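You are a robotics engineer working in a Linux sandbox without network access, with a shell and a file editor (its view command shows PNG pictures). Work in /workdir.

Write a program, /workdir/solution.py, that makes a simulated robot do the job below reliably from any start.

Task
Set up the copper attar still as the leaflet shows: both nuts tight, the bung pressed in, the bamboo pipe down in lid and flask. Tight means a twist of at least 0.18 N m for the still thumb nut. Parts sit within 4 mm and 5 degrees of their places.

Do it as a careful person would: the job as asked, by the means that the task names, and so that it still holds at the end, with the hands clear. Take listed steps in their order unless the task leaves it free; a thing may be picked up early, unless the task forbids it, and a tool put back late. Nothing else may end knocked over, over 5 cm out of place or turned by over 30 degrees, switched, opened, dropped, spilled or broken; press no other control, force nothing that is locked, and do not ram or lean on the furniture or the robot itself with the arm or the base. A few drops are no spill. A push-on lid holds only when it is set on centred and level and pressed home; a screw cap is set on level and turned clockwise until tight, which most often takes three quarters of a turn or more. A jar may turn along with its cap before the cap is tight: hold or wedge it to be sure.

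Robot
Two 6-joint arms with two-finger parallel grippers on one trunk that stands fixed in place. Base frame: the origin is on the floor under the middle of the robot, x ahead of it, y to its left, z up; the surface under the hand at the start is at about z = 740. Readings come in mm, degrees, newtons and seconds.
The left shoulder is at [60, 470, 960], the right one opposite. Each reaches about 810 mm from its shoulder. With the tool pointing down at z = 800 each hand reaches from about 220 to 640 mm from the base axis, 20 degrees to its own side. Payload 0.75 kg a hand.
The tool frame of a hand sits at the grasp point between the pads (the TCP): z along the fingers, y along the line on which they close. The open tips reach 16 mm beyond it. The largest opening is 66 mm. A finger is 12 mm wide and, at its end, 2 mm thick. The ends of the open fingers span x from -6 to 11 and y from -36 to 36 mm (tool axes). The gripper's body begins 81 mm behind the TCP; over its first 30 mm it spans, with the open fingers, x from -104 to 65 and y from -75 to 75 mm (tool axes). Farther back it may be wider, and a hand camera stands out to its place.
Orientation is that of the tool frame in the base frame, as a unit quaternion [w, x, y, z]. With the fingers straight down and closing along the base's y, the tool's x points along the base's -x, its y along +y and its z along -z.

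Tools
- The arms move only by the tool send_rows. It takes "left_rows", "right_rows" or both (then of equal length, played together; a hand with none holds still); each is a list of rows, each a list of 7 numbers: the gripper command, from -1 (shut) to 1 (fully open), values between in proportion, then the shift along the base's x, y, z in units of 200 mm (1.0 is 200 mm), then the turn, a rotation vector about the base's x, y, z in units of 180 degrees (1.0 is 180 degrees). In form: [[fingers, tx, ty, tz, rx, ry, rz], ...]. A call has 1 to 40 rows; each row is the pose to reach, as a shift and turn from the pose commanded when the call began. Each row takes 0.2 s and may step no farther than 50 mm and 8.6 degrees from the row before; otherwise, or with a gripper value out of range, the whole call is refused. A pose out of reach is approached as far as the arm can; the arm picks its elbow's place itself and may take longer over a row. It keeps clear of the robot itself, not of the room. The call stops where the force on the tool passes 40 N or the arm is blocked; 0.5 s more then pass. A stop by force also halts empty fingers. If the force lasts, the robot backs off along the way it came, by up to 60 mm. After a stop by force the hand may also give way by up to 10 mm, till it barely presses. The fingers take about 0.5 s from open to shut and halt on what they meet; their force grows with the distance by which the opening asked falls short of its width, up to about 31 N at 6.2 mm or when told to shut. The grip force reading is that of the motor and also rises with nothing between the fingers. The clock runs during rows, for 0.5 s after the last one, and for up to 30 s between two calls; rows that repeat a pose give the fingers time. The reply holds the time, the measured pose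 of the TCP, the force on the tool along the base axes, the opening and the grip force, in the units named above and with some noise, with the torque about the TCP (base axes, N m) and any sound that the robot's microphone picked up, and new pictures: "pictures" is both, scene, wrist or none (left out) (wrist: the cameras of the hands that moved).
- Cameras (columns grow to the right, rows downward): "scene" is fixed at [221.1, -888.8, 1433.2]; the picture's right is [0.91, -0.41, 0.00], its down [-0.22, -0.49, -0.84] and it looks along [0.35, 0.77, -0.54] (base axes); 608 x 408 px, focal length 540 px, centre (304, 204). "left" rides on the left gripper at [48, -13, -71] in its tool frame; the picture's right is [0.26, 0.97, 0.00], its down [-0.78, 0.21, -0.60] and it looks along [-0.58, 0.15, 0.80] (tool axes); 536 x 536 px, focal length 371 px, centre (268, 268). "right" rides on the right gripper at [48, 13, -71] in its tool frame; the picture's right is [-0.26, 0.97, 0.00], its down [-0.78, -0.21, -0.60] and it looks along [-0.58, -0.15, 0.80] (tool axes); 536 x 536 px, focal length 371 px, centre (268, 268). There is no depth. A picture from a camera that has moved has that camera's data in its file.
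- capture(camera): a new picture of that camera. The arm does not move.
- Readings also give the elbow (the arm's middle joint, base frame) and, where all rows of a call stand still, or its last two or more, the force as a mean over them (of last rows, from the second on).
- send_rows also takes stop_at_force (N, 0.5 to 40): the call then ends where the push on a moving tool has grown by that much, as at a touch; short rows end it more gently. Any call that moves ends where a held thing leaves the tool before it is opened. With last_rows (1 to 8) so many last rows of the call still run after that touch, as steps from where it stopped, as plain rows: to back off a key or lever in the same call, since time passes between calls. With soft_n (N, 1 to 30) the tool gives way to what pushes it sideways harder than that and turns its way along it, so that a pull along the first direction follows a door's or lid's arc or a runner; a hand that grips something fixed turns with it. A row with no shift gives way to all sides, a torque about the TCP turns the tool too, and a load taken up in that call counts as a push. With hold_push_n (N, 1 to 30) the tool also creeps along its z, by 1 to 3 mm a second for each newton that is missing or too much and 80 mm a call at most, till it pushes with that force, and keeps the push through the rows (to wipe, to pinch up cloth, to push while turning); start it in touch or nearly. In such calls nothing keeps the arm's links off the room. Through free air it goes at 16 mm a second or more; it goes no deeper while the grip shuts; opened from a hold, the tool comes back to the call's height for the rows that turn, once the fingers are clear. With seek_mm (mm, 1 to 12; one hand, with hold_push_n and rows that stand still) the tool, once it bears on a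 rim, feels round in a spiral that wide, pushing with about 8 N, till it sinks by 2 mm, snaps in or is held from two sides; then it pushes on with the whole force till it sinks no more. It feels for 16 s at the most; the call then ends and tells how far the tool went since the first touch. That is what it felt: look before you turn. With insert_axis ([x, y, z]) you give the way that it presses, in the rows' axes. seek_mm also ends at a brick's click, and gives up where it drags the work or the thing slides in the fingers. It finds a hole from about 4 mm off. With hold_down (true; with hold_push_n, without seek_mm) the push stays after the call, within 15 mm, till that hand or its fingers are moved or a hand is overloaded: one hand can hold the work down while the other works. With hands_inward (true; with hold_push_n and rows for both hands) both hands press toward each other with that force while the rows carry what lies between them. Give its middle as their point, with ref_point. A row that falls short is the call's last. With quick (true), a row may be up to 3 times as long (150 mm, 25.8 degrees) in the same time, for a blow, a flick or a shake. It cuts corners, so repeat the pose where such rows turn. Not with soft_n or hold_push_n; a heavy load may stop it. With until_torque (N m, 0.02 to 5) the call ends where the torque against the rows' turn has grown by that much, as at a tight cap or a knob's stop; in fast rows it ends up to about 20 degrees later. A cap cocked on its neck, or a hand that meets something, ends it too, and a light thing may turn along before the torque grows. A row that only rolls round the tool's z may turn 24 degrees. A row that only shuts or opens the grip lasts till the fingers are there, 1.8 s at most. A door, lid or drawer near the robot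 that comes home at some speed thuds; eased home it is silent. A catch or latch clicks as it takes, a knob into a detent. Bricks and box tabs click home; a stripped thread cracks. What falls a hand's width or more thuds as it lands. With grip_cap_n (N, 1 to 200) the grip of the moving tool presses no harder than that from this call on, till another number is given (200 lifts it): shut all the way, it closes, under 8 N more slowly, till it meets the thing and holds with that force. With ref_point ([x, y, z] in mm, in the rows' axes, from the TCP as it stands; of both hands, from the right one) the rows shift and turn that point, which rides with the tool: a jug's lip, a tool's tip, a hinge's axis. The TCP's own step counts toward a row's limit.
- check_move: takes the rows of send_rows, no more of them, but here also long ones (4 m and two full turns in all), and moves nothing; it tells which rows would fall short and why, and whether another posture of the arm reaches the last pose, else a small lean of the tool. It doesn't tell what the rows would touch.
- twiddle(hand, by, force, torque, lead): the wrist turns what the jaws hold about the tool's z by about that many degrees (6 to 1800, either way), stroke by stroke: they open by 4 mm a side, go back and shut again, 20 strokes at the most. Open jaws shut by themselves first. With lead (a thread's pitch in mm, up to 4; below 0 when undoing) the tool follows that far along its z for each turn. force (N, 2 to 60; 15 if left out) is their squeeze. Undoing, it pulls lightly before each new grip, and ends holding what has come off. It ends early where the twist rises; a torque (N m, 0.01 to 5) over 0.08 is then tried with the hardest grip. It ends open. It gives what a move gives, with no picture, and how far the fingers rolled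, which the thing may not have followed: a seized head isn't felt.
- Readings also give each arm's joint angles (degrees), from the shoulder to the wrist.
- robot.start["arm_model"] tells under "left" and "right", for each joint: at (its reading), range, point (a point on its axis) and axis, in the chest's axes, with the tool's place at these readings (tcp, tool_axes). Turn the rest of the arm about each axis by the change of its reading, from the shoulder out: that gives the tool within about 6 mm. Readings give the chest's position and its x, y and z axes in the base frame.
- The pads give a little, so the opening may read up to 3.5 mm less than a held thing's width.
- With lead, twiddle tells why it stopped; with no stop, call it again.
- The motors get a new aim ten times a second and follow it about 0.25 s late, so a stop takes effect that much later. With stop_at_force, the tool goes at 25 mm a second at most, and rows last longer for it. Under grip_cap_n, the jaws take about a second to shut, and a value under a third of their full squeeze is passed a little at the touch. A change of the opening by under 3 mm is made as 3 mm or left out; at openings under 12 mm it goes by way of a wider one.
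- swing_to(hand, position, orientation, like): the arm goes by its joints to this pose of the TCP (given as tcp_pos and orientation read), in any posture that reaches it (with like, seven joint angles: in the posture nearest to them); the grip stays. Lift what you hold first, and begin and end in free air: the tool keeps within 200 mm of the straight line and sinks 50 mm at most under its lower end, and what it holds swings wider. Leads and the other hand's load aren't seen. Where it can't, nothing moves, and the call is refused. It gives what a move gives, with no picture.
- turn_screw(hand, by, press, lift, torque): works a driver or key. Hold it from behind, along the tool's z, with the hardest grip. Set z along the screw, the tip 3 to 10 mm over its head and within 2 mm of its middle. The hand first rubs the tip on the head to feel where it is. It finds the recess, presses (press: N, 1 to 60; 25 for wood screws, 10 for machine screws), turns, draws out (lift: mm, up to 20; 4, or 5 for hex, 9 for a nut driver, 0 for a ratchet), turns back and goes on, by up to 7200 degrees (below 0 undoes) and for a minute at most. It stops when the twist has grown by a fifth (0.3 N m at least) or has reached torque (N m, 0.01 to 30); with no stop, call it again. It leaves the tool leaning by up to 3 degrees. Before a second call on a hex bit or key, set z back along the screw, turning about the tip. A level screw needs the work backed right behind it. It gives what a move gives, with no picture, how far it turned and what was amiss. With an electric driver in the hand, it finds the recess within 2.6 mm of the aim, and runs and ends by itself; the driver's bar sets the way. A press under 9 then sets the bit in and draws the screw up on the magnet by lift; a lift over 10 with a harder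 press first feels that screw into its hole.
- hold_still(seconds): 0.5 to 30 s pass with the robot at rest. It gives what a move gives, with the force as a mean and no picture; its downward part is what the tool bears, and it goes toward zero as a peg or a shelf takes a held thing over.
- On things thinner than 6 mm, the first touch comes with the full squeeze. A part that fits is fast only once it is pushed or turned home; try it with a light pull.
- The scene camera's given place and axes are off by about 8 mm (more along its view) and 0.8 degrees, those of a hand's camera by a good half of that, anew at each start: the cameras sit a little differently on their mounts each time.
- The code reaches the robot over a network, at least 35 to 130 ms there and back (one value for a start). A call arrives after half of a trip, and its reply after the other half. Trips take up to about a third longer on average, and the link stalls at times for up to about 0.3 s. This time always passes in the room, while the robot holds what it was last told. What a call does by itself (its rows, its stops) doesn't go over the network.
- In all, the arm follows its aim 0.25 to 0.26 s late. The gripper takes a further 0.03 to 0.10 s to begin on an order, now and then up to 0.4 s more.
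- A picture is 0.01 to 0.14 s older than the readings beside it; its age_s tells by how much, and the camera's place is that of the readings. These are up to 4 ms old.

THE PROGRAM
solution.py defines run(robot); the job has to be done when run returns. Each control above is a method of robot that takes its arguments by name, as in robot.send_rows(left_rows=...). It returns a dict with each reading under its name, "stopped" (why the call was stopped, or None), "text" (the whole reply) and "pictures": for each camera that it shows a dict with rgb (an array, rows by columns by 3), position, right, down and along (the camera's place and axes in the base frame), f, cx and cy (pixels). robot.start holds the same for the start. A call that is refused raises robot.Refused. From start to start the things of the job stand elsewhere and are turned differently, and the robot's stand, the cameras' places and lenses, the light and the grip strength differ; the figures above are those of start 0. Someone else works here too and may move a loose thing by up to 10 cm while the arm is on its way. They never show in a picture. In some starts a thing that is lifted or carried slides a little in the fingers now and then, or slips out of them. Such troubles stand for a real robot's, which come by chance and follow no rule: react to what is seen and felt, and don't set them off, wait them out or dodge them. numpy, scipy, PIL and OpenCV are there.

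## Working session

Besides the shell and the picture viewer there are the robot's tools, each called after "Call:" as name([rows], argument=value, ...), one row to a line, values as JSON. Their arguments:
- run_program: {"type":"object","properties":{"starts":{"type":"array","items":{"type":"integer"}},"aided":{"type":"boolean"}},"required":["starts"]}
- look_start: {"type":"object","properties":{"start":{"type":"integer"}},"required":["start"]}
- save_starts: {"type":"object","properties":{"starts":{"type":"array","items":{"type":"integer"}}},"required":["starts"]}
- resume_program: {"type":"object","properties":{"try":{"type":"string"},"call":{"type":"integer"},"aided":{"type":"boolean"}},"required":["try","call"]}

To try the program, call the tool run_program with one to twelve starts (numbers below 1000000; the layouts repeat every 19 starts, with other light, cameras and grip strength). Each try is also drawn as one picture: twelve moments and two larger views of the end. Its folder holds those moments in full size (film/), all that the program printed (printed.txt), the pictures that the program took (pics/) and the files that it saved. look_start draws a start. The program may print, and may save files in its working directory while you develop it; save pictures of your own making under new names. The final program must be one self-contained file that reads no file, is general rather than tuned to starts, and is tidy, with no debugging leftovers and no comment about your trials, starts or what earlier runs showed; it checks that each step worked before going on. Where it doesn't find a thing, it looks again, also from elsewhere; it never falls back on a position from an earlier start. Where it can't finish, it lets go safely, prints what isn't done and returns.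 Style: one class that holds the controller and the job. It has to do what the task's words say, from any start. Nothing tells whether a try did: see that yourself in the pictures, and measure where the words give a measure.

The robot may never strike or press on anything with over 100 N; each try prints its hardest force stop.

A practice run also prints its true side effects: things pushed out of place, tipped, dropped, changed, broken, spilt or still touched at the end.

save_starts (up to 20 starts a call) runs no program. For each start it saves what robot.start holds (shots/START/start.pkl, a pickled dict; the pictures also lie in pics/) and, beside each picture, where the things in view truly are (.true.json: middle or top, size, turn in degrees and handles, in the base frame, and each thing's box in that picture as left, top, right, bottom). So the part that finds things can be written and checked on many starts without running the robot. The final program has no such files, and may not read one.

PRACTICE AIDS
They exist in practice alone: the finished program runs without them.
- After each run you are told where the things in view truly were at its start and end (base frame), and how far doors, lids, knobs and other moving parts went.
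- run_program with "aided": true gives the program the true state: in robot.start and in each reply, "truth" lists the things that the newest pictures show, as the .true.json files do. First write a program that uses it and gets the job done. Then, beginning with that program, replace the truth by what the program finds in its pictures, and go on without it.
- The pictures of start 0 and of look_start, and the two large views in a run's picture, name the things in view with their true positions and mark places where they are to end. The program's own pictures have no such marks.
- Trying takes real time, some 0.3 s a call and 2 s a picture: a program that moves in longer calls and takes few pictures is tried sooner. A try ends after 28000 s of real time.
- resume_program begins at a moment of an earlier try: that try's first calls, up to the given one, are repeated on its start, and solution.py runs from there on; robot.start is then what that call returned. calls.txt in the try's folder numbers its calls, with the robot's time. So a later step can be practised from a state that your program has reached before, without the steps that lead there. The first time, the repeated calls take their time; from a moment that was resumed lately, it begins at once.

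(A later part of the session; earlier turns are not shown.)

```bash
cd /workdir; wc -l src/*.py; cat src/e_job_data.py src/f_class_move.py
```

```text
  159 src/a_math.py
  203 src/b_parts.py
  187 src/c_pictures.py
   91 src/d_room.py
  123 src/e_job_data.py
  235 src/f_class_move.py
  399 src/g_class_see.py
  350 src/h_class_work.py
  133 src/i_class_job.py
    3 src/z_run.py
 1883 total
# ---------------------------------------------------------------- the job

# Arm poses, as reach_pose takes them.
PARKED = (-10, 270, 1090, 0, 0)
FACING_WALL = ((0, 540, 1080, 52, 0), (12, 520, 1130, 58, 0), (-12, 520, 1130, 58, 0))
SURVEY = ((0, 520, 1120, 20, -150), (30, 480, 960, 25, -150), (10, 460, 1120, 20, -130),
          (-15, 240, 1080, -15, -60), (10, 260, 1060, -15, 20), (60, 220, 1120, -10, 10),
          (50, 400, 960, 0, -20), (70, 420, 1080, -15, 70), (50, 560, 1040, 40, 120),
          (10, 600, 1100, 35, 150))
LANDMARKS = ("stove", "lid", "pot", "tub", "flask", "basket", "ring")
NUTS = ("nut 1", "nut 2")
STANDS_AT = {"pipe": (12,), "nut 1": (0, 10), "nut 2": (0, 10)}

# The share of an outline that has to agree with the pictures.
SEEN, SURE = 0.45, 0.7

# How freely a fit may shift and turn a thing, along and about x, y and z.
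SLIDING = np.array([60, 60, 0, 0, 0, 30.0])
PERCHED = np.array([0, 0, 5, 0, 0, 0.0])
TUMBLING = np.array([20, 20, 10, 40, 40, 40.0])
IN_FINGERS = np.array([2, 0.7, 2, 3, 6, 5.0])
IN_SEAT = np.array([4, 4, 4, 4, 4, 4.0])
ON_STUD = np.array([3, 3, 2, 1, 1, 0.0])
ROCKED = np.array([2, 4, 2, 1, 12, 2.0])
NUDGED = np.array([4, 4, 1, 0.5, 0.5, 2])


def grip(tips, width, on=SAME, spare=7.0, cost=0.0, rake=0.0):
    """A place to hold a part: the height of the fingertips in a frame on it, and its width between them.

    With rake, the hand stays that far to one side, and the farther finger draws the part in.
    """
    return Record(at=on @ shift(0, rake, tips), width=width, opening=width + 2 * (spare + abs(rake)), cost=cost, rake=rake)


PIPE_BAR = shift(z=91.8) @ turn(Y, 10.5)
GRIPS = dict(
    burner=[grip(8, 43.5, spare=5), grip(21.5, 17, cost=2)],
    pot=[grip(82, 15, shift(y=54 * s)) for s in BOTH],
    sieve=[grip(68, 9.6)],
    basket=[grip(45, 19)],
    ring=[grip(1.5, 10.8, shift(y=55.6 * s), spare=5) for s in BOTH],
    lid=[grip(35, 26)],
    nut=[grip(7.5, 25.5, spare=5),
         *(grip(11.2, 25.5, turn(X, -skew * s), spare=4, cost=12, rake=16 * s) for s in BOTH for skew in (0, 4))],
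    tub=[grip(tips, 3.2, shift(0, 55.7 * s, 44) @ turn(X, -7.5 * s), cost=tips / 2) for s in BOTH for tips in (0, 9)],
    flask=[grip(98, 29.5, spare=9)],
    bung=[grip(13.5, 34, spare=6)],
    pipe=[grip(-9, 16, PIPE_BAR @ shift(x) @ turn(X, roll) @ turn(Z, flip), 15, x / 10 + abs(roll) / 8)
          for x in (0, 40) for roll in (-40, -20, 0, 20, 40) for flip in (0, 180)])
GRIP_TILTS = np.arange(-70, 71, 5)
GRIP_YAWS = np.arange(0, 360, 10)


def seat(base, at, gate, play, top=None, keys=((0, 0, 0),), short=0.0, proud=0.0, sunk=0.0):
    """Where a part belongs on another.

    Gate and top are heights over that place: at the gate the part's key points thread in, with
    so much play, and below the top it can't come in sideways. It is let go short of the place
    where the fingers can't follow it down; it may stand proud till it is screwed or pressed home,
    or be sunk by its own weight.
    """
    return Record(base=base, at=at, gate=gate, play=play, top=top or gate, keys=np.array(keys, float),
                  short=short, proud=proud, sunk=sunk)


# The leaflet's steps, in their order.
SEATS = {
    "burner": seat("stove", shift(FIRE_X, 0, 15), 4.5, 2, top=80),
    "pot": seat("stove", shift(FIRE_X - 1.2, 0, 55), 12, 2.5, top=35, keys=[(0, 70 * s, 30) for s in BOTH]),
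    "sieve": seat("pot", shift(z=4), 78, 3, top=110),
    "basket": seat("sieve", shift(z=20.3), 70, 3, top=90),
    "ring": seat("pot", shift(z=93.2), 6.5, 1.4, top=20, short=4.2),
    "lid": seat("pot", shift(z=101.2), 20, 1, keys=[(0, STUD_Y * s, 0) for s in BOTH]),
    "nut 1": seat("pot", shift(0, STUD_Y, 104.2), 17, 1, short=6.5, proud=9),
    "nut 2": seat("pot", shift(0, -STUD_Y, 104.2), 17, 1, short=6.5, proud=9),
    "tub": seat("stove", shift(TUB_X + 1.2, 0, 14), 7, 2),
    "flask": seat("tub", shift(1.2, 0, 4), 6.5, 2, top=60),
    "bung": seat("flask", shift(z=113.2), 12, 1, proud=6),
    "pipe": seat("bung", shift(0.7, 0, 2) @ turn(Y, -0.7), 22, 1.6, keys=[(LEG_X, 0, 0), (-LEG_X, 0, 56)], sunk=4.5)}
# The bung has no stop for the pipe, which stays level only if spout and bung are this far apart.
SPAN = 2 * LEG_X + 4
# Parts that shift as one once they are in place.
STACKS = (("pot", "sieve", "basket", "ring", *NUTS), ("flask", "bung"))
HOVER, CRUISING = 20, TABLE + 155
ATTEMPTS = 6
PRESS_FORCE = 32
FINGERTIPS = np.array([(3, 15 * s, 14) for s in BOTH])
HANGING = turn(Y, -0.8) @ DOWN @ shift(-3, 0, -13)  # the tool, with its wrist plumb over its pads
PITCH, TIGHT = 1.0, 0.18
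EASY_TURNS, MOST_TURNS = 5, 14
STROKE_STEP, NUT_OPENING, NUT_SQUEEZE = 5, 34, 18


def grasps_of(name):
    """Every way to hold a part, by grip, tilt and yaw: the tool's pose on the part, and a cost."""
    alone, shape = shift(500, 0, TABLE + 300), shape_of(name)
    maps = height_maps([Record(shape=shape, pose=alone)] * (name != "pipe"))
    yaws = GRIP_YAWS[:1] if shape.period == 360 else GRIP_YAWS
    poses, costs = [], []
    for hold, tilt in itertools.product(GRIPS[name.split()[0]], GRIP_TILTS):
        slant = np.radians(min(abs(tilt), 60))
        pad = shift(z=3 * np.cos(slant) + 5.5 * np.sin(slant))
        poses.append(turn(Z, yaws) @ hold.at @ pad @ turn(Y, -tilt) @ HANGING)
        costs.append(hold.cost + crowding(maps, alone @ poses[-1], body_points(0), hold.opening))
    layout = (-1, len(GRIP_TILTS), len(yaws))
    return np.reshape(poses, layout + (4, 4)), np.reshape(costs, layout)


def crowding(maps, poses, body, opening):
    """A cost for how near the hand comes to things at each pose."""
    for_body = {-2: np.inf, 0: 30, 2: 10, 4: 4, 6: 1.5, 10: 0.5, 16: 0}
    for_fingers = {-2: np.inf, 0: 8, 2: 3, 4: 1, 6: 0.4, 10: 0.1, 16: 0}
    margins = zip(clearance(maps, carried(poses, body)), clearance(maps, carried(poses, finger_points(opening)), False))
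    return np.array([for_body[a] + for_fingers[b] for a, b in margins])


def best_by_symmetry(costs, period):
    """For each grasp, the least cost among those that the part's symmetry makes the same."""
    step = max(period // 10, 1)
    return np.min([np.roll(costs, k, axis=-1) for k in range(0, len(GRIP_YAWS), step)], axis=0)


class StillBuilder:
    """Moves the arms, keeps track of the parts and puts the still together."""

    def __init__(self, robot):
        self.robot = robot
        self.reply = robot.start
        self.arms = [
            Record(name=name, side=side, body=body_points(side), error=np.zeros(18), foot=SAME, tip=SAME,
                   nominal=None, mount=None, lens=None, window=None, grey=None,
                   command=None, aim=None, slack=np.zeros(6), trim=np.zeros(6), drag=3.0, in_step=False,
                   parked=True, opening=66.0, held=None, in_hand=None, plan=None)
            for name, side in (("left", 1), ("right", -1))]
        self.things = {}
        self.built = ["stove"]
        self.searches = 0
        self.threads = {name: Record(turns=0.0, torques=[]) for name in NUTS}

    # ------------------------------------------------------------ moving

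    def other(self, arm):
        return self.arms[arm is self.arms[0]]

    def reading(self, arm, what):
        return np.array(self.reply[f"{arm.name}_{what}"])

    def read_pose(self, arm):
        pose = shift(*self.reading(arm, "tcp_pos"))
        pose[:3, :3] = Rotation.from_quat(self.reading(arm, "orientation")[[1, 2, 3, 0]]).as_matrix()
        return pose

    def joints(self, arm):
        return joint_angles(arm.side, self.read_pose(arm))

    def tool(self, arm, joints=None):
        """Where the tool truly is at these joint readings (by default: now)."""
        joints = self.joints(arm) if joints is None else joints
        return arm.foot @ tool_pose(arm.side, joints + arm.error[:6]) @ arm.tip

    @staticmethod
    def solve(arm, poses):
        """The joint readings at which the tool truly has these poses."""
        return joint_angles(arm.side, inverse(arm.foot) @ poses @ inverse(arm.tip)) - arm.error[:6]

    def swing(self, arm, joints):
        """An absolute move through free air, after which the commanded pose is known."""
        pose = tool_pose(arm.side, joints)
        orientation = Rotation.from_matrix(pose[:3, :3]).as_quat()[[3, 0, 1, 2]]
        self.reply = self.robot.swing_to(hand=arm.name, position=pose[:3, 3].tolist(),
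                                         orientation=orientation.tolist())
        arm.command, arm.aim, arm.in_step = pose, self.joints(arm), True
        arm.trim = np.zeros(6)

    def send(self, arm, commands, **options):
        """Plays commanded poses as rows."""
        poses = [arm.command]
        for command in commands:
            poses += self.between(poses[-1], command, 40)
        for first in range(1, len(poses), 20):
            batch = poses[first:first + 20]
            steps = [difference(pose, arm.command) / np.repeat([200, 180], 3) for pose in batch]
            rows = [[float(np.clip(arm.opening / 33 - 1, -1, 1)), *step.tolist()] for step in steps]
            self.reply = self.robot.send_rows(**{f"{arm.name}_rows": rows}, **options)
            arm.command = batch[-1]
            if arm.held:
                self.things[arm.held].pose = self.tool(arm) @ arm.in_hand
            if self.reply["stopped"] or "out of reach" in self.reply["text"]:
                reason = self.reply["stopped"] or "out of reach"
                arm.command, arm.aim, arm.in_step = self.read_pose(arm), self.joints(arm), False
                arm.held = None if "left the tool" in reason else arm.held
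                raise RuntimeError(f"the {arm.name} arm stopped: {reason}")

    def follow(self, arm, path, rest=1, **options):
        """Goes through joint readings, a row for each, allowing for sag and friction."""
        commands = []
        for joints in path:
            arm.slack = np.clip(arm.slack + (joints - arm.aim) / 0.6, -1, 1)
            arm.aim = joints
            sag, friction = servo_lag(joints)
            commands.append(tool_pose(arm.side, joints - sag + friction * arm.slack + arm.trim))
        self.send(arm, commands + commands[-1:] * rest, **options)

    @staticmethod
    def between(start, goal, pace):
        """Poses on the straight way to the goal, at most pace mm or a fifth as many degrees apart."""
        way = difference(goal, start)
        count = int(max(length(way[:3]), 5 * length(way[3:])) / pace) + 1
        return [about(start[:3, 3], motion(way * (k + 1) / count)) @ start for k in range(count)]

    def glide(self, arm, goal, pace=8, **options):
        """Moves the tool along a straight line, as far as the joints allow."""
        poses = np.array(self.between(self.tool(arm, arm.aim), goal, pace))
        self.follow(arm, np.clip(self.solve(arm, poses), JOINT_LOW - 2, JOINT_HIGH + 2), **options)

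    def rise(self, arm, by, pace=6):
        self.glide(arm, shift(z=by) @ self.tool(arm, arm.aim), pace)

    def steer(self, arm, goal, keys):
        """Trims the joints towards a pose. The large joints move in jerks, so the wrist does the fine work."""
        joints = self.joints(arm)
        error, screws = self.solve(arm, goal) - joints, joint_screws(arm.side, joints + arm.error[:6])
        sideways = [(screws[:, :3] + np.cross(screws[:, 3:], key))[:, :2] for key in apply(goal, keys)]
        effect = np.hstack([*sideways, 20 * screws[:, 3:]]).T
        reaches = [length((apply(pose, -HAND * UP) - shoulder(arm.side))[:2]) for pose in (goal, self.tool(arm))]
        change = error * np.repeat([abs(error[0]) > 0.2, np.ptp(reaches) > 2.5, 0], [1, 2, 3])
        change[3:] = np.linalg.lstsq(effect[:, 3:], effect @ (error - change), rcond=None)[0]
        arm.slack = np.where(change * arm.slack < -0.05, 0.2 * np.sign(change), arm.slack)
        arm.trim = np.clip(arm.trim + np.repeat([0.7, 0.5], 3) * change, -4, 4)

    def lower(self, arm, goal, end, keys, within=np.inf, under=2.5):
        """Lowers the tool to a height over a pose, or till it is borne; tells the height that it reached.

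        On the way it steers its key points to within this distance of their plumb lines.
        """
        def offsets(joints=None):
            return apply(self.tool(arm, joints), keys) - apply(goal, keys)

        aimed, height, behind = offsets(arm.aim)[:, Z].mean(), offsets()[:, Z].mean(), 0.0
        for count in range(22):
            if -under < height - end < 0.8 and length(offsets()[:, :2]).max() < within + 0.05 * count:
                break
            if count and np.isfinite(within):
                self.steer(arm, shift(z=height) @ goal, keys)
            step = np.clip(min(height - end, max(0.6 * (height - end), 1.5)), -5, 3 if behind else 16 if count else 6)
            step *= not -under < step < 0.8
            aimed -= step
            self.glide(arm, shift(z=aimed) @ goal, 4)
            before, height = height, offsets()[:, Z].mean()
            behind = behind + step - (before - height) if before - height < 0.6 * step and step > 0 else 0.0
            push = self.reading(arm, "wrist_force")[Z] - arm.drag
            DEBUG and print(" %.1f/%.1f%s" % (height, length(offsets()[:, :2]).max(), "!%d" % push if push > 1.5 else ""), end="")
            if behind > 12 or push > (2.5 if behind > 3 else 10):
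                break
            if step > 5 and not behind and not arm.held:
                arm.drag += 0.3 * push
            if count > 2 and length(offsets()[:, :2].mean(axis=0)) > 15:
                raise RuntimeError(f"the {arm.name} hand is held off its way")
        DEBUG and print(" |", end="")
        return height

    def press(self, arm, force):
        """Bears straight down, ever harder, and eases off again; tells whether something snapped in.

        Each joint is told to go as far ahead as its spring needs for a plumb force.
        """
        screws = joint_screws(arm.side, self.joints(arm) + arm.error[:6])
        sinking = -(screws[:, :3] + np.cross(screws[:, 3:], apply(self.tool(arm), FINGERTIPS).mean(axis=0)))[:, Z]
        ahead = np.degrees(sinking) / JOINT_STIFFNESS
        arm.aim, arm.slack = self.joints(arm), np.clip(sinking, -1, 1)
        snapped = False
        for newtons in np.linspace(5, force, 9):
            arm.trim = newtons * ahead
            self.follow(arm, [arm.aim], rest=3)
            DEBUG and print("   press %.0f" % newtons, np.round(self.tool(arm)[:3, 3] - self.tool(arm, arm.aim)[:3, 3], 1), self.reading(arm, "mean force"), self.reading(arm, "finger_gap"))
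            if snapped or length(self.reading(arm, "wrist_force")) > 35:
                break
            snapped = "snap" in self.reply.get("heard", "")
        for share in (0.7, 0.5, 0.0):
            arm.trim = share * arm.trim
            self.follow(arm, [arm.aim])
        return snapped

    def set_fingers(self, arm, opening):
        arm.opening = opening
        self.send(arm, [arm.command] * 3)

    def limbs(self, arm):
        """The arm as things, which block views and ways."""
        tool, gap = self.tool(arm), self.reading(arm, "finger_gap")
        return [Record(shape=FOREARM_SHAPE, pose=joint_frames(arm.side, self.joints(arm))[3]),
                Record(shape=HAND_SHAPE, pose=tool),
                *(Record(shape=FINGER_SHAPE, pose=tool @ turn(Z, angle) @ shift(y=gap / 2)) for angle in (0, 180))]

    def free_room(self, *left_out, beside=None):
        """Height maps of the table, without some things and with a wide berth round an arm."""
        things = [thing for name, thing in self.things.items() if name not in left_out]
        if beside and not beside.parked:
            things += [Record(shape=limb.shape, pose=shift(x, y) @ limb.pose)
                       for limb in self.limbs(beside)[:2] for x in (-20, 20) for y in (-20, 20)]
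        return height_maps(things)

    def hand_clearance(self, arm, maps, poses, joints):
        """How clear the hand, its load and the forearm stay at each pose."""
        points = [arm.body, finger_points(self.reading(arm, "finger_gap") if arm.held else 66)]
        if arm.held:
            points.append(apply(arm.in_hand, self.things[arm.held].shape.points[::4]))
        return clearance(maps, np.hstack([carried(poses, np.vstack(points)), forearm_points(poses, joints)]))

    def raised(self, arm, joints, height):
        """The posture with the tool lifted to a height, and drawn in where the arm is too short."""
        pose = self.tool(arm, joints)
        pose[Z, 3] = max(pose[Z, 3], height)
        inward = -turn(Z, joints[0])[:3, X]
        while self.solve(arm, pose)[2] < min(JOINT_LOW[2], joints[2] - 0.1):
            pose = shift(*inward * 3) @ pose
        return np.clip(self.solve(arm, pose), JOINT_LOW - 2, JOINT_HIGH + 2)

    def route(self, arm, goal, height, pace):
        """Joint readings, a row apart, that lead up to a height, across and down to the goal."""
        stops = np.array([arm.aim, self.raised(arm, arm.aim, height), self.raised(arm, goal, height), goal])
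        path = []
        for start, end in zip(stops, stops[1:]):
            way = difference(self.tool(arm, end), self.tool(arm, start))
            extent = max(length(way[:3]), 5 * length(way[3:]), 4 * abs(end - start).max())
            even = np.linspace(0, 1, 2 + int(1.3 * extent / pace))[1:, None]
            path += list(start + (end - start) * (even - 0.05 * np.sin(2 * np.pi * even)))

    def travel(self, arm, goal, alone=True):
        """Takes the hand to a pose by the lowest route that keeps clear of things."""
        if alone and not self.other(arm).held:
            self.park(self.other(arm))
        arm.parked = False
        if not arm.in_step:
            self.rise(arm, 50)
            self.swing(arm, arm.aim)
        maps, routes = self.free_room(arm.held, beside=self.other(arm)), []
        joints = np.clip(self.solve(arm, goal), JOINT_LOW - 2, JOINT_HIGH + 2)
        hanging = self.tool(arm)[Z, 3] - self.things[arm.held].pose[Z, 3] if arm.held else 0
        lowest = CRUISING + hanging if length((goal - self.tool(arm))[:2, 3]) > 60 else TABLE
        for height in np.arange(lowest, TABLE + 420, 40):
            path = np.vstack([arm.aim, self.route(arm, joints, height, 12)])
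            kept = self.hand_clearance(arm, maps, np.array([self.tool(arm, q) for q in path]), path)
            steps = np.arange(len(kept))
            wanted = np.minimum(np.minimum(kept[0] + steps, kept[-1] + steps[::-1]) - 2, MARGINS[-1])
            routes.append((np.maximum(wanted - kept, 0).sum(), height))
            if routes[-1][0] == 0:
                break
        arm.trim = np.zeros(6)
        self.follow(arm, self.route(arm, joints, min(routes)[1], 24 if arm.held else 38))

    def park(self, arm):
        if not arm.parked:
            self.travel(arm, reach_pose(arm.side, *PARKED), alone=False)
            arm.parked = True
```

```bash
cd /workdir; cat src/h_class_work.py | sed -n 1,330p
```

```text
    # ------------------------------------------------------------ planning

    def posture_costs(self, arm, maps, poses, stroke, opening):
        """How awkward each tool pose is, with a straight stroke upward from it (inf: impossible)."""
        joints, costs = self.solve(arm, poses), np.full(poses.shape[:-2], np.inf)
        room = np.minimum(joint_room(joints), joint_room(self.solve(arm, shift(z=stroke) @ poses)))
        tilt = lean(poses @ DOWN)
        able = (room > 0) & (tilt < 62)
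        costs[able] = (tilt[able] / 22) ** 2 + 20 / (1 + room[able]) + crowding(maps, poses[able], arm.body, opening)
        costs[able] += np.where(clearance(maps, forearm_points(poses[able], joints[able])) < 10, np.inf, 0)
        return costs

    def grasp_costs(self, name, maps, poses, stroke):
        """Posture costs of a part's grasps, by arm, grip, tilt and yaw."""
        return np.array([[self.posture_costs(arm, maps, tools, stroke, hold.opening)
                          for tools, hold in zip(poses, GRIPS[name.split()[0]])] for arm in self.arms])

    def seat_pose(self, name):
        under = SEATS[name].base
        base = self.things[under].pose if under in self.built else self.seat_pose(under)
        if name == "flask":
            base = shift(*(base - self.things["stove"].pose)[:3, 3]) @ self.things["stove"].pose
        if name == "pipe":
            span = (base[:3, 3] - apply(self.things["lid"].pose, 50 * UP)) * (1, 1, 0)
            base = shift(*base[:3, 3] - span / 2) @ turn(Z, np.degrees(np.arctan2(span[Y], span[X])))
        return base @ SEATS[name].at

    def free_spots(self, name, maps):
        """Places on the table with room to set a part down, spread over what the arms reach."""
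        if name == "pipe":
            return [self.things["rack"].pose @ shift(z=STANDS_AT[name][0])] if "rack" in self.things else []
        room = cv2.distanceTransform((maps[0] < TABLE + 1).astype(np.uint8), cv2.DIST_L2, 5) * CELL
        needed = length(shape_of(name).points[:, :2]).max() + 10
        spots = []
        for x, y in itertools.product((230, 390), range(-560, 560, 160)):
            block_of = np.stack(np.meshgrid(x + np.arange(0, 160, 8), y + np.arange(0, 160, 8)), axis=-1).reshape(-1, 2)
            spare = np.minimum(room[map_cells(block_of)], block_of[:, X] - 190) - needed
            if spare.max() > 0:
                spots.append(shift(*block_of[np.minimum(spare, 50).argmax()], TABLE))
        return spots

    def plan(self, name, aside=False, stay=False):
        """Chooses arm and grasp for taking a part to its seat, or to a spot from where that works better."""
        thing, maps = self.things[name], self.free_room(name)
        if not thing.shape.period:
            level = np.cross(UP, thing.pose[:3, Z]) @ thing.pose[:3, :3]
            thing.pose = thing.pose @ turn(Z, np.degrees(np.arctan2(level[Y], level[X])))
        grasps, own = grasps_of(name)
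        period = thing.shape.period
        picking = own + self.grasp_costs(name, maps, thing.pose @ grasps, 40)
        seated = shift(z=SEATS[name].short) @ self.seat_pose(name)
        placing = self.grasp_costs(name, maps, seated @ grasps, SEATS[name].top + HOVER)
        placing = best_by_symmetry(placing, period)
        placing[:, [hold.rake != 0 for hold in GRIPS[name.split()[0]]]] = np.inf
        direct = picking if stay else picking + placing
        options = [] if aside else [(direct, None)]
        if aside or direct.min() > picking.min() + placing.min() + 5:
            for spot in self.free_spots(name, maps):
                there = self.grasp_costs(name, maps, spot @ grasps, 40)
                for yaw in range(0, period % 360 or 1, 10):
                    turned_there = np.roll(there, -yaw // 10, axis=-1)
                    onward = (own + turned_there + placing).min() - own.min() + 4
                    options.append((picking + best_by_symmetry(turned_there, period) + onward, spot @ turn(Z, yaw)))
        costs, spot = min(options, key=lambda option: option[0].min(), default=(np.array(np.inf), None))
        if np.isinf(costs.min()):
            raise RuntimeError(f"no grasp takes the {name} to its place")
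        choice = np.unravel_index(costs.argmin(), costs.shape)
        return Record(arm=self.arms[choice[0]], hold=GRIPS[name.split()[0]][choice[1]],
                      grasp=grasps[choice[1:]], spot=spot, cost=costs.min())

    # ------------------------------------------------------------ handling

    def confirm(self, arm, name):
        """Looks at a part from where the hand is, and corrects its place."""
        before = self.things[name].pose
        if self.best_pose([self.photograph(arm)], name, [before], SLIDING, (10, 6, 4)) < SEEN:
            self.things[name].pose = before
            raise RuntimeError(f"the {name} isn't where it was")

    def approach(self, name, plan):
        plan.arm.plan, plan.arm.opening = plan, 66
        self.travel(plan.arm, shift(z=40) @ self.things[name].pose @ plan.grasp)
        self.confirm(plan.arm, name)

    def take_hold(self, name, plan):
        arm = plan.arm
        self.approach(name, plan)
        arm.opening = plan.hold.opening
        self.lower(arm, self.things[name].pose @ plan.grasp, 6, FINGERTIPS, 2)
        self.confirm(arm, name)
        self.lower(arm, self.things[name].pose @ plan.grasp, 0, FINGERTIPS, 0.8)
        self.set_fingers(arm, plan.hold.width + 3)
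        self.set_fingers(arm, 0)
        self.check_grip(arm, name, plan.hold)
        in_hand = inverse(self.tool(arm)) @ self.things[name].pose
        centring = plan.hold.rake - apply(in_hand @ plan.grasp, FINGERTIPS)[:, Y].mean()
        arm.held, arm.in_hand = name, shift(y=centring) @ in_hand

    def pick(self, name, plan):
        self.take_hold(name, plan)
        self.rise(plan.arm, 40, 5)
        self.check_grip(plan.arm, name, plan.hold)

    def check_grip(self, arm, name, hold):
        if abs(self.reading(arm, "finger_gap") + 1.5 - hold.width) > 4.5:
            raise RuntimeError(f"the {name} isn't in the fingers")

    def let_go(self, arm, opening=0.0):
        gap = self.reading(arm, "finger_gap")
        arm.held = None
        self.set_fingers(arm, gap + 4)
        self.set_fingers(arm, max(opening, gap + 10))
        self.rise(arm, 50)

    def stack(self, name, without=None):
        """A part, with those that shift along with it."""
        mates = [part for stack in STACKS if name in stack for part in stack]
        return [name] + [part for part in mates if part in self.built and part not in (name, without)]

    def measure(self, arm, bases):
        """Sees, with each camera at hand, where the held part and what it goes onto truly are."""
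        views = [self.photograph(each) for each in self.arms if not each.parked]
        for base in bases:
            self.refit(views, self.stack(base), NUDGED)
        name, tool = arm.held, self.tool(arm)
        score = self.refit(views, [name], IN_FINGERS, tool @ shift(*FINGERTIPS.mean(axis=0)))
        if score < SEEN - 0.1:
            raise RuntimeError(f"the {name} doesn't show in the fingers")
        arm.in_hand = inverse(tool) @ self.things[name].pose

    def handiest(self, arm, goal, stroke, opening):
        """Of the turns that leave the held part the same at its goal, the one that suits the arm best."""
        spins = turn(Z, np.arange(0, 360, shape_of(arm.held).period or 5))
        costs = self.posture_costs(arm, self.free_room(arm.held), goal @ spins @ inverse(arm.in_hand), stroke, opening)
        if np.isinf(costs.min()):
            raise RuntimeError(f"the {arm.held} sits too awkwardly in the fingers")
        return spins[costs.argmin()]

    def set_down(self, arm, spot):
        name, opening = arm.held, arm.plan.hold.opening
        spot = spot @ self.handiest(arm, spot, HOVER, opening)
        tool = spot @ inverse(arm.in_hand)
        self.travel(arm, shift(z=HOVER + 10) @ tool)
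        self.check_grip(arm, name, arm.plan.hold)
        self.lower(arm, tool, 3, FINGERTIPS, 3)
        self.lower(arm, tool, -5, FINGERTIPS)
        self.let_go(arm, opening)
        self.things[name].pose = spot

    def near_seat(self, name):
        return SEATS[name].base in self.built and self.misfit(name)[0] < 6 and self.misfit(name)[1] < SEATS[name].gate - 2

    def misfit(self, name):
        """How far a part is from its seat: sideways, in height, and by its lean."""
        offset = inverse(self.seat_pose(name)) @ self.things[name].pose
        keys = SEATS[name].keys
        sideways = length((apply(offset, keys)[:, None] - keys)[..., :2]).min(axis=1).max()
        return sideways, (apply(offset, keys) - keys)[:, Z].mean(), lean(offset)

    def sits(self, name, short=0.0, within=3.5):
        sideways, height, slant = self.misfit(name)
        DEBUG and print("  misfit %.1f z%.1f t%.1f" % (sideways, height, slant))
        return sideways < within and -3 - SEATS[name].sunk < height < short + 2.5 and slant < 4.5

    def put_in(self, name, plan):
        """Threads the held part into its seat, and keeps hold of it till it is seen to be there."""
        arm, place = plan.arm, SEATS[name]
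        bases = ["lid"] * (name in (*NUTS, "pipe")) + [place.base]
        hover = place.top + HOVER
        spin = self.handiest(arm, shift(z=place.short) @ self.seat_pose(name), hover, plan.hold.opening)

        def goal():
            return self.seat_pose(name) @ spin @ inverse(arm.in_hand)

        def down_to(height, *precision):
            return self.lower(arm, goal(), height, apply(arm.in_hand, place.keys), *precision) < height + 2

        self.travel(arm, shift(z=hover) @ goal())
        self.check_grip(arm, name, plan.hold)
        self.look_at(name, [Record(arm=arm, joints=arm.aim)], elevation=25)
        for _ in range(5):
            self.measure(arm, bases)
            if place.play < 2:
                down_to(place.gate + 9, 1.5, 6)
                self.measure(arm, bases)
            if down_to(place.gate + 2.5, 0.4 * place.play):
                down_to(place.short, 1.2 if place.play > 1 or place.short else np.inf)
            self.measure(arm, bases)
            if self.sits(name, max(place.proud, place.short)):
                return
            self.glide(arm, shift(z=hover - self.misfit(name)[1] + 4) @ self.tool(arm, arm.aim), 5)
            arm.trim = np.zeros(6)
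        raise RuntimeError(f"the {name} doesn't go into its seat")

    def inspect(self, name, proud):
        """Looks at a part that has been let go; tells whether it is in its seat."""
        views = self.look_at(name, [self.photograph(arm) for arm in self.arms if not arm.parked])
        self.refit(views, self.stack(SEATS[name].base, name), NUDGED)
        score = self.refit(views, [name], IN_SEAT)
        return self.sits(name, proud) and score > SEEN

    def stroke_for(self, name, lowest):
        """The arm and the grasps, in turning order, that make the best stroke on a nut at this place."""
        maps, options = self.free_room(name), []
        for arm, tilt, skew in itertools.product(self.arms, np.arange(-45, 46, 2.5), (0, -10, 10)):
            grasps = turn(Z, -np.arange(0, 360, STROKE_STEP)) @ shift(z=10.5) @ turn(X, skew) @ turn(Y, -tilt) @ HANGING
            poses = shift(*lowest) @ grasps
            costs = self.posture_costs(arm, maps, poses, 5, NUT_OPENING) + abs(tilt) / 5 + abs(skew) / 2
            joints = self.solve(arm, poses)
            costs[abs(joints - np.roll(joints, 1, axis=0)).max(axis=1) > 3 * STROKE_STEP] = np.inf
            for first in np.flatnonzero(np.isfinite(costs)):
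                order = (first + np.arange(280 // STROKE_STEP)) % len(costs)
                total = np.maximum.accumulate(costs[order])[1:] + 800 / STROKE_STEP / np.arange(1, len(order))
                options.append((total.min(), arm, grasps[order[:total.argmin() + 2]]))
        cost, *choice = min(options, key=lambda option: option[0], default=[np.inf])
        if np.isinf(cost):
            raise RuntimeError(f"no hand can turn the {name}")
        return choice

    def clearest(self, arm, name, poses):
        """The first of the tool poses from which the lid hides least of a nut."""
        points = apply(self.things[name].pose, 1.3 * shape_of(name).points[::5])
        sights = ((pose @ arm.mount)[:3, 3] - points for pose in poses)
        return np.argmin([(first_hit(self.things["lid"], points, unit(sight)) < length(sight)).sum() for sight in sights])

    def screw(self, name, turns=MOST_TURNS):
        """Turns a nut clockwise, stroke by stroke, till it has had so many turns in all or is tight."""
        nut, thread = self.things[name], self.threads[name]
        arm, stroke = self.stroke_for(name, nut.pose[:3, 3] - UP * max(self.misfit(name)[1], 0))

        def poses():
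            return shift(*nut.pose[:3, 3]) @ stroke

        def swing_back(first, last):
            self.follow(arm, [arm.aim, *self.solve(arm, poses()[steps_between(first, last)])])

        at = watch = self.clearest(arm, name, poses())
        arm.opening, seen_at = 44, -1.0
        self.travel(arm, shift(z=25) @ poses()[watch])
        self.track_nut(arm, name)
        self.lower(arm, poses()[watch], 1, FINGERTIPS, 1.8)
        while thread.turns < turns and not self.is_tight(name):
            if thread.turns > seen_at + 0.4 or self.twists(name).max(initial=0) > TIGHT / 2:
                swing_back(at, watch)
                self.track_nut(arm, name)
                at, seen_at = watch, thread.turns
            if at:
                swing_back(at, 0)
            self.lower(arm, poses()[0], 1, FINGERTIPS, 1.8)
            at = self.turn_once(arm, name, poses()[:2 + int(360 * (turns - thread.turns) / STROKE_STEP)])
            DEBUG and print(" end#%d %.2f" % (self.robot.n, thread.turns), np.round(self.tool(arm)[:3, 3] - poses()[at][:3, 3], 1), self.reading(arm, "finger_gap"), np.round(nut.pose[:3, 3], 1))
            arm.opening = NUT_OPENING + max(0, 10 - lean(stroke[0] @ DOWN) / 3)
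        self.let_go(arm, arm.opening)

    def turn_once(self, arm, name, poses):
        """Grips a nut and turns it through the poses, feeling its twist; tells at which pose it ended.

        A nut that resists works its way out of the fingers, so they take a new grip each time it does.
        """
        thread, path, at = self.threads[name], self.solve(arm, poses), 0
        while at < len(path) - 1 and not self.is_tight(name):
            if at and self.twists(name)[-1] > TIGHT / 2:
                self.set_fingers(arm, NUT_OPENING)
            piece = path[at + 1:at + (4 if thread.turns > EASY_TURNS else 13)]
            arm.opening = NUT_SQUEEZE
            self.follow(arm, [arm.aim, *piece], rest=0)
            self.check_grip(arm, name, GRIPS["nut"][0])
            at += len(piece)
            thread.turns += len(piece) * STROKE_STEP / 360
            thread.torques.append(self.reading(arm, "torque")[Z])
            DEBUG and print(" %.2f" % thread.torques[-1], end="")
        return at

    def twists(self, name):
        """The latest twists on a nut: the torque readings, less what they showed while it ran freely."""
        torques = self.threads[name].torques or [0.0]
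        return np.array(torques[-8:]) - np.median(torques)

    def is_tight(self, name):
        """Whether a nut has borne well over the twist asked for, or has kept slipping in the hardest grip."""
        twists = self.twists(name)
        return twists.max() > 1.6 * TIGHT or twists[twists > TIGHT / 2].sum() > 3.5 * TIGHT

    def track_nut(self, arm, name):
        """Sees where a nut is now; pot and lid have slid along with it."""
        before = self.things[name].pose
        score = self.refit([self.photograph(arm)], [name], ON_STUD)
        moved = (self.things[name].pose - before)[:2, 3]
        if score < SEEN - 0.1 or length(moved) > 8:
            self.things[name].pose = before
            raise RuntimeError(f"the {name} isn't where it was")
        for part in (*self.stack(name)[1:], "lid"):
            self.things[part].pose = shift(*moved) @ self.things[part].pose

    def on_stove(self, name):
        """Where a part stands along and across the stove."""
        return (inverse(self.things["stove"].pose) @ self.things[name].pose)[:2, 3]

    def see_pot(self):
        """Sees how the closed pot hangs in the stove: it can slide along its lugs and rock about them."""
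        views = self.look_at("pot", [], 2, 35)
        parts = [*self.stack("pot"), "lid"]
        for name in parts[1:]:
            self.things[name].pose = self.seat_pose(name) @ shift(z=np.clip(self.misfit(name)[1], 0, 7 * (name in NUTS)))
        self.refit(views, ["stove"], NUDGED)
        self.refit(views, parts, ROCKED, self.things["pot"].pose @ shift(z=30))
        for name in ("lid", *NUTS):
            self.refit(views, [name], ON_STUD)

    def centre_pot(self):
        """Lifts the closed pot a little by its spout and sets it straight, if turning the nuts has shifted it."""
        for leeway in np.linspace(0, 3, 5):
            self.see_pot()
            pot, spout = (self.on_stove(name) - (FIRE_X, 0) for name in ("pot", "lid"))
            DEBUG and print("  pot", np.round(pot, 1), np.round(spout, 1))
            if self.sits("pot", 3, 5) and max(length(pot), length(spout)) < 3.3 + leeway / 6 and spout[X] < leeway - 0.9:
                return
            pot, seated = self.things["pot"].pose, self.seat_pose("pot") @ shift(-1)
            seated = seated @ turn(Z, 180 * round(heading(inverse(seated) @ pot) / 180))
            on_lid = inverse(self.things["lid"].pose) @ pot
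            for part in self.stack("pot"):
                self.things[part].pose = seated @ inverse(pot) @ self.things[part].pose
            plan = self.plan("lid", stay=True)
            arm = plan.arm
            self.take_hold("lid", plan)
            pot = arm.in_hand @ on_lid
            for height, within in ((9, 2.5), (4, 1), (0.5, 0.8)):
                self.lower(arm, seated @ inverse(pot), height, apply(pot, SEATS["pot"].keys), within)
            self.let_go(arm, plan.hold.opening)
        raise RuntimeError("the pot doesn't sit straight in the stove")
```

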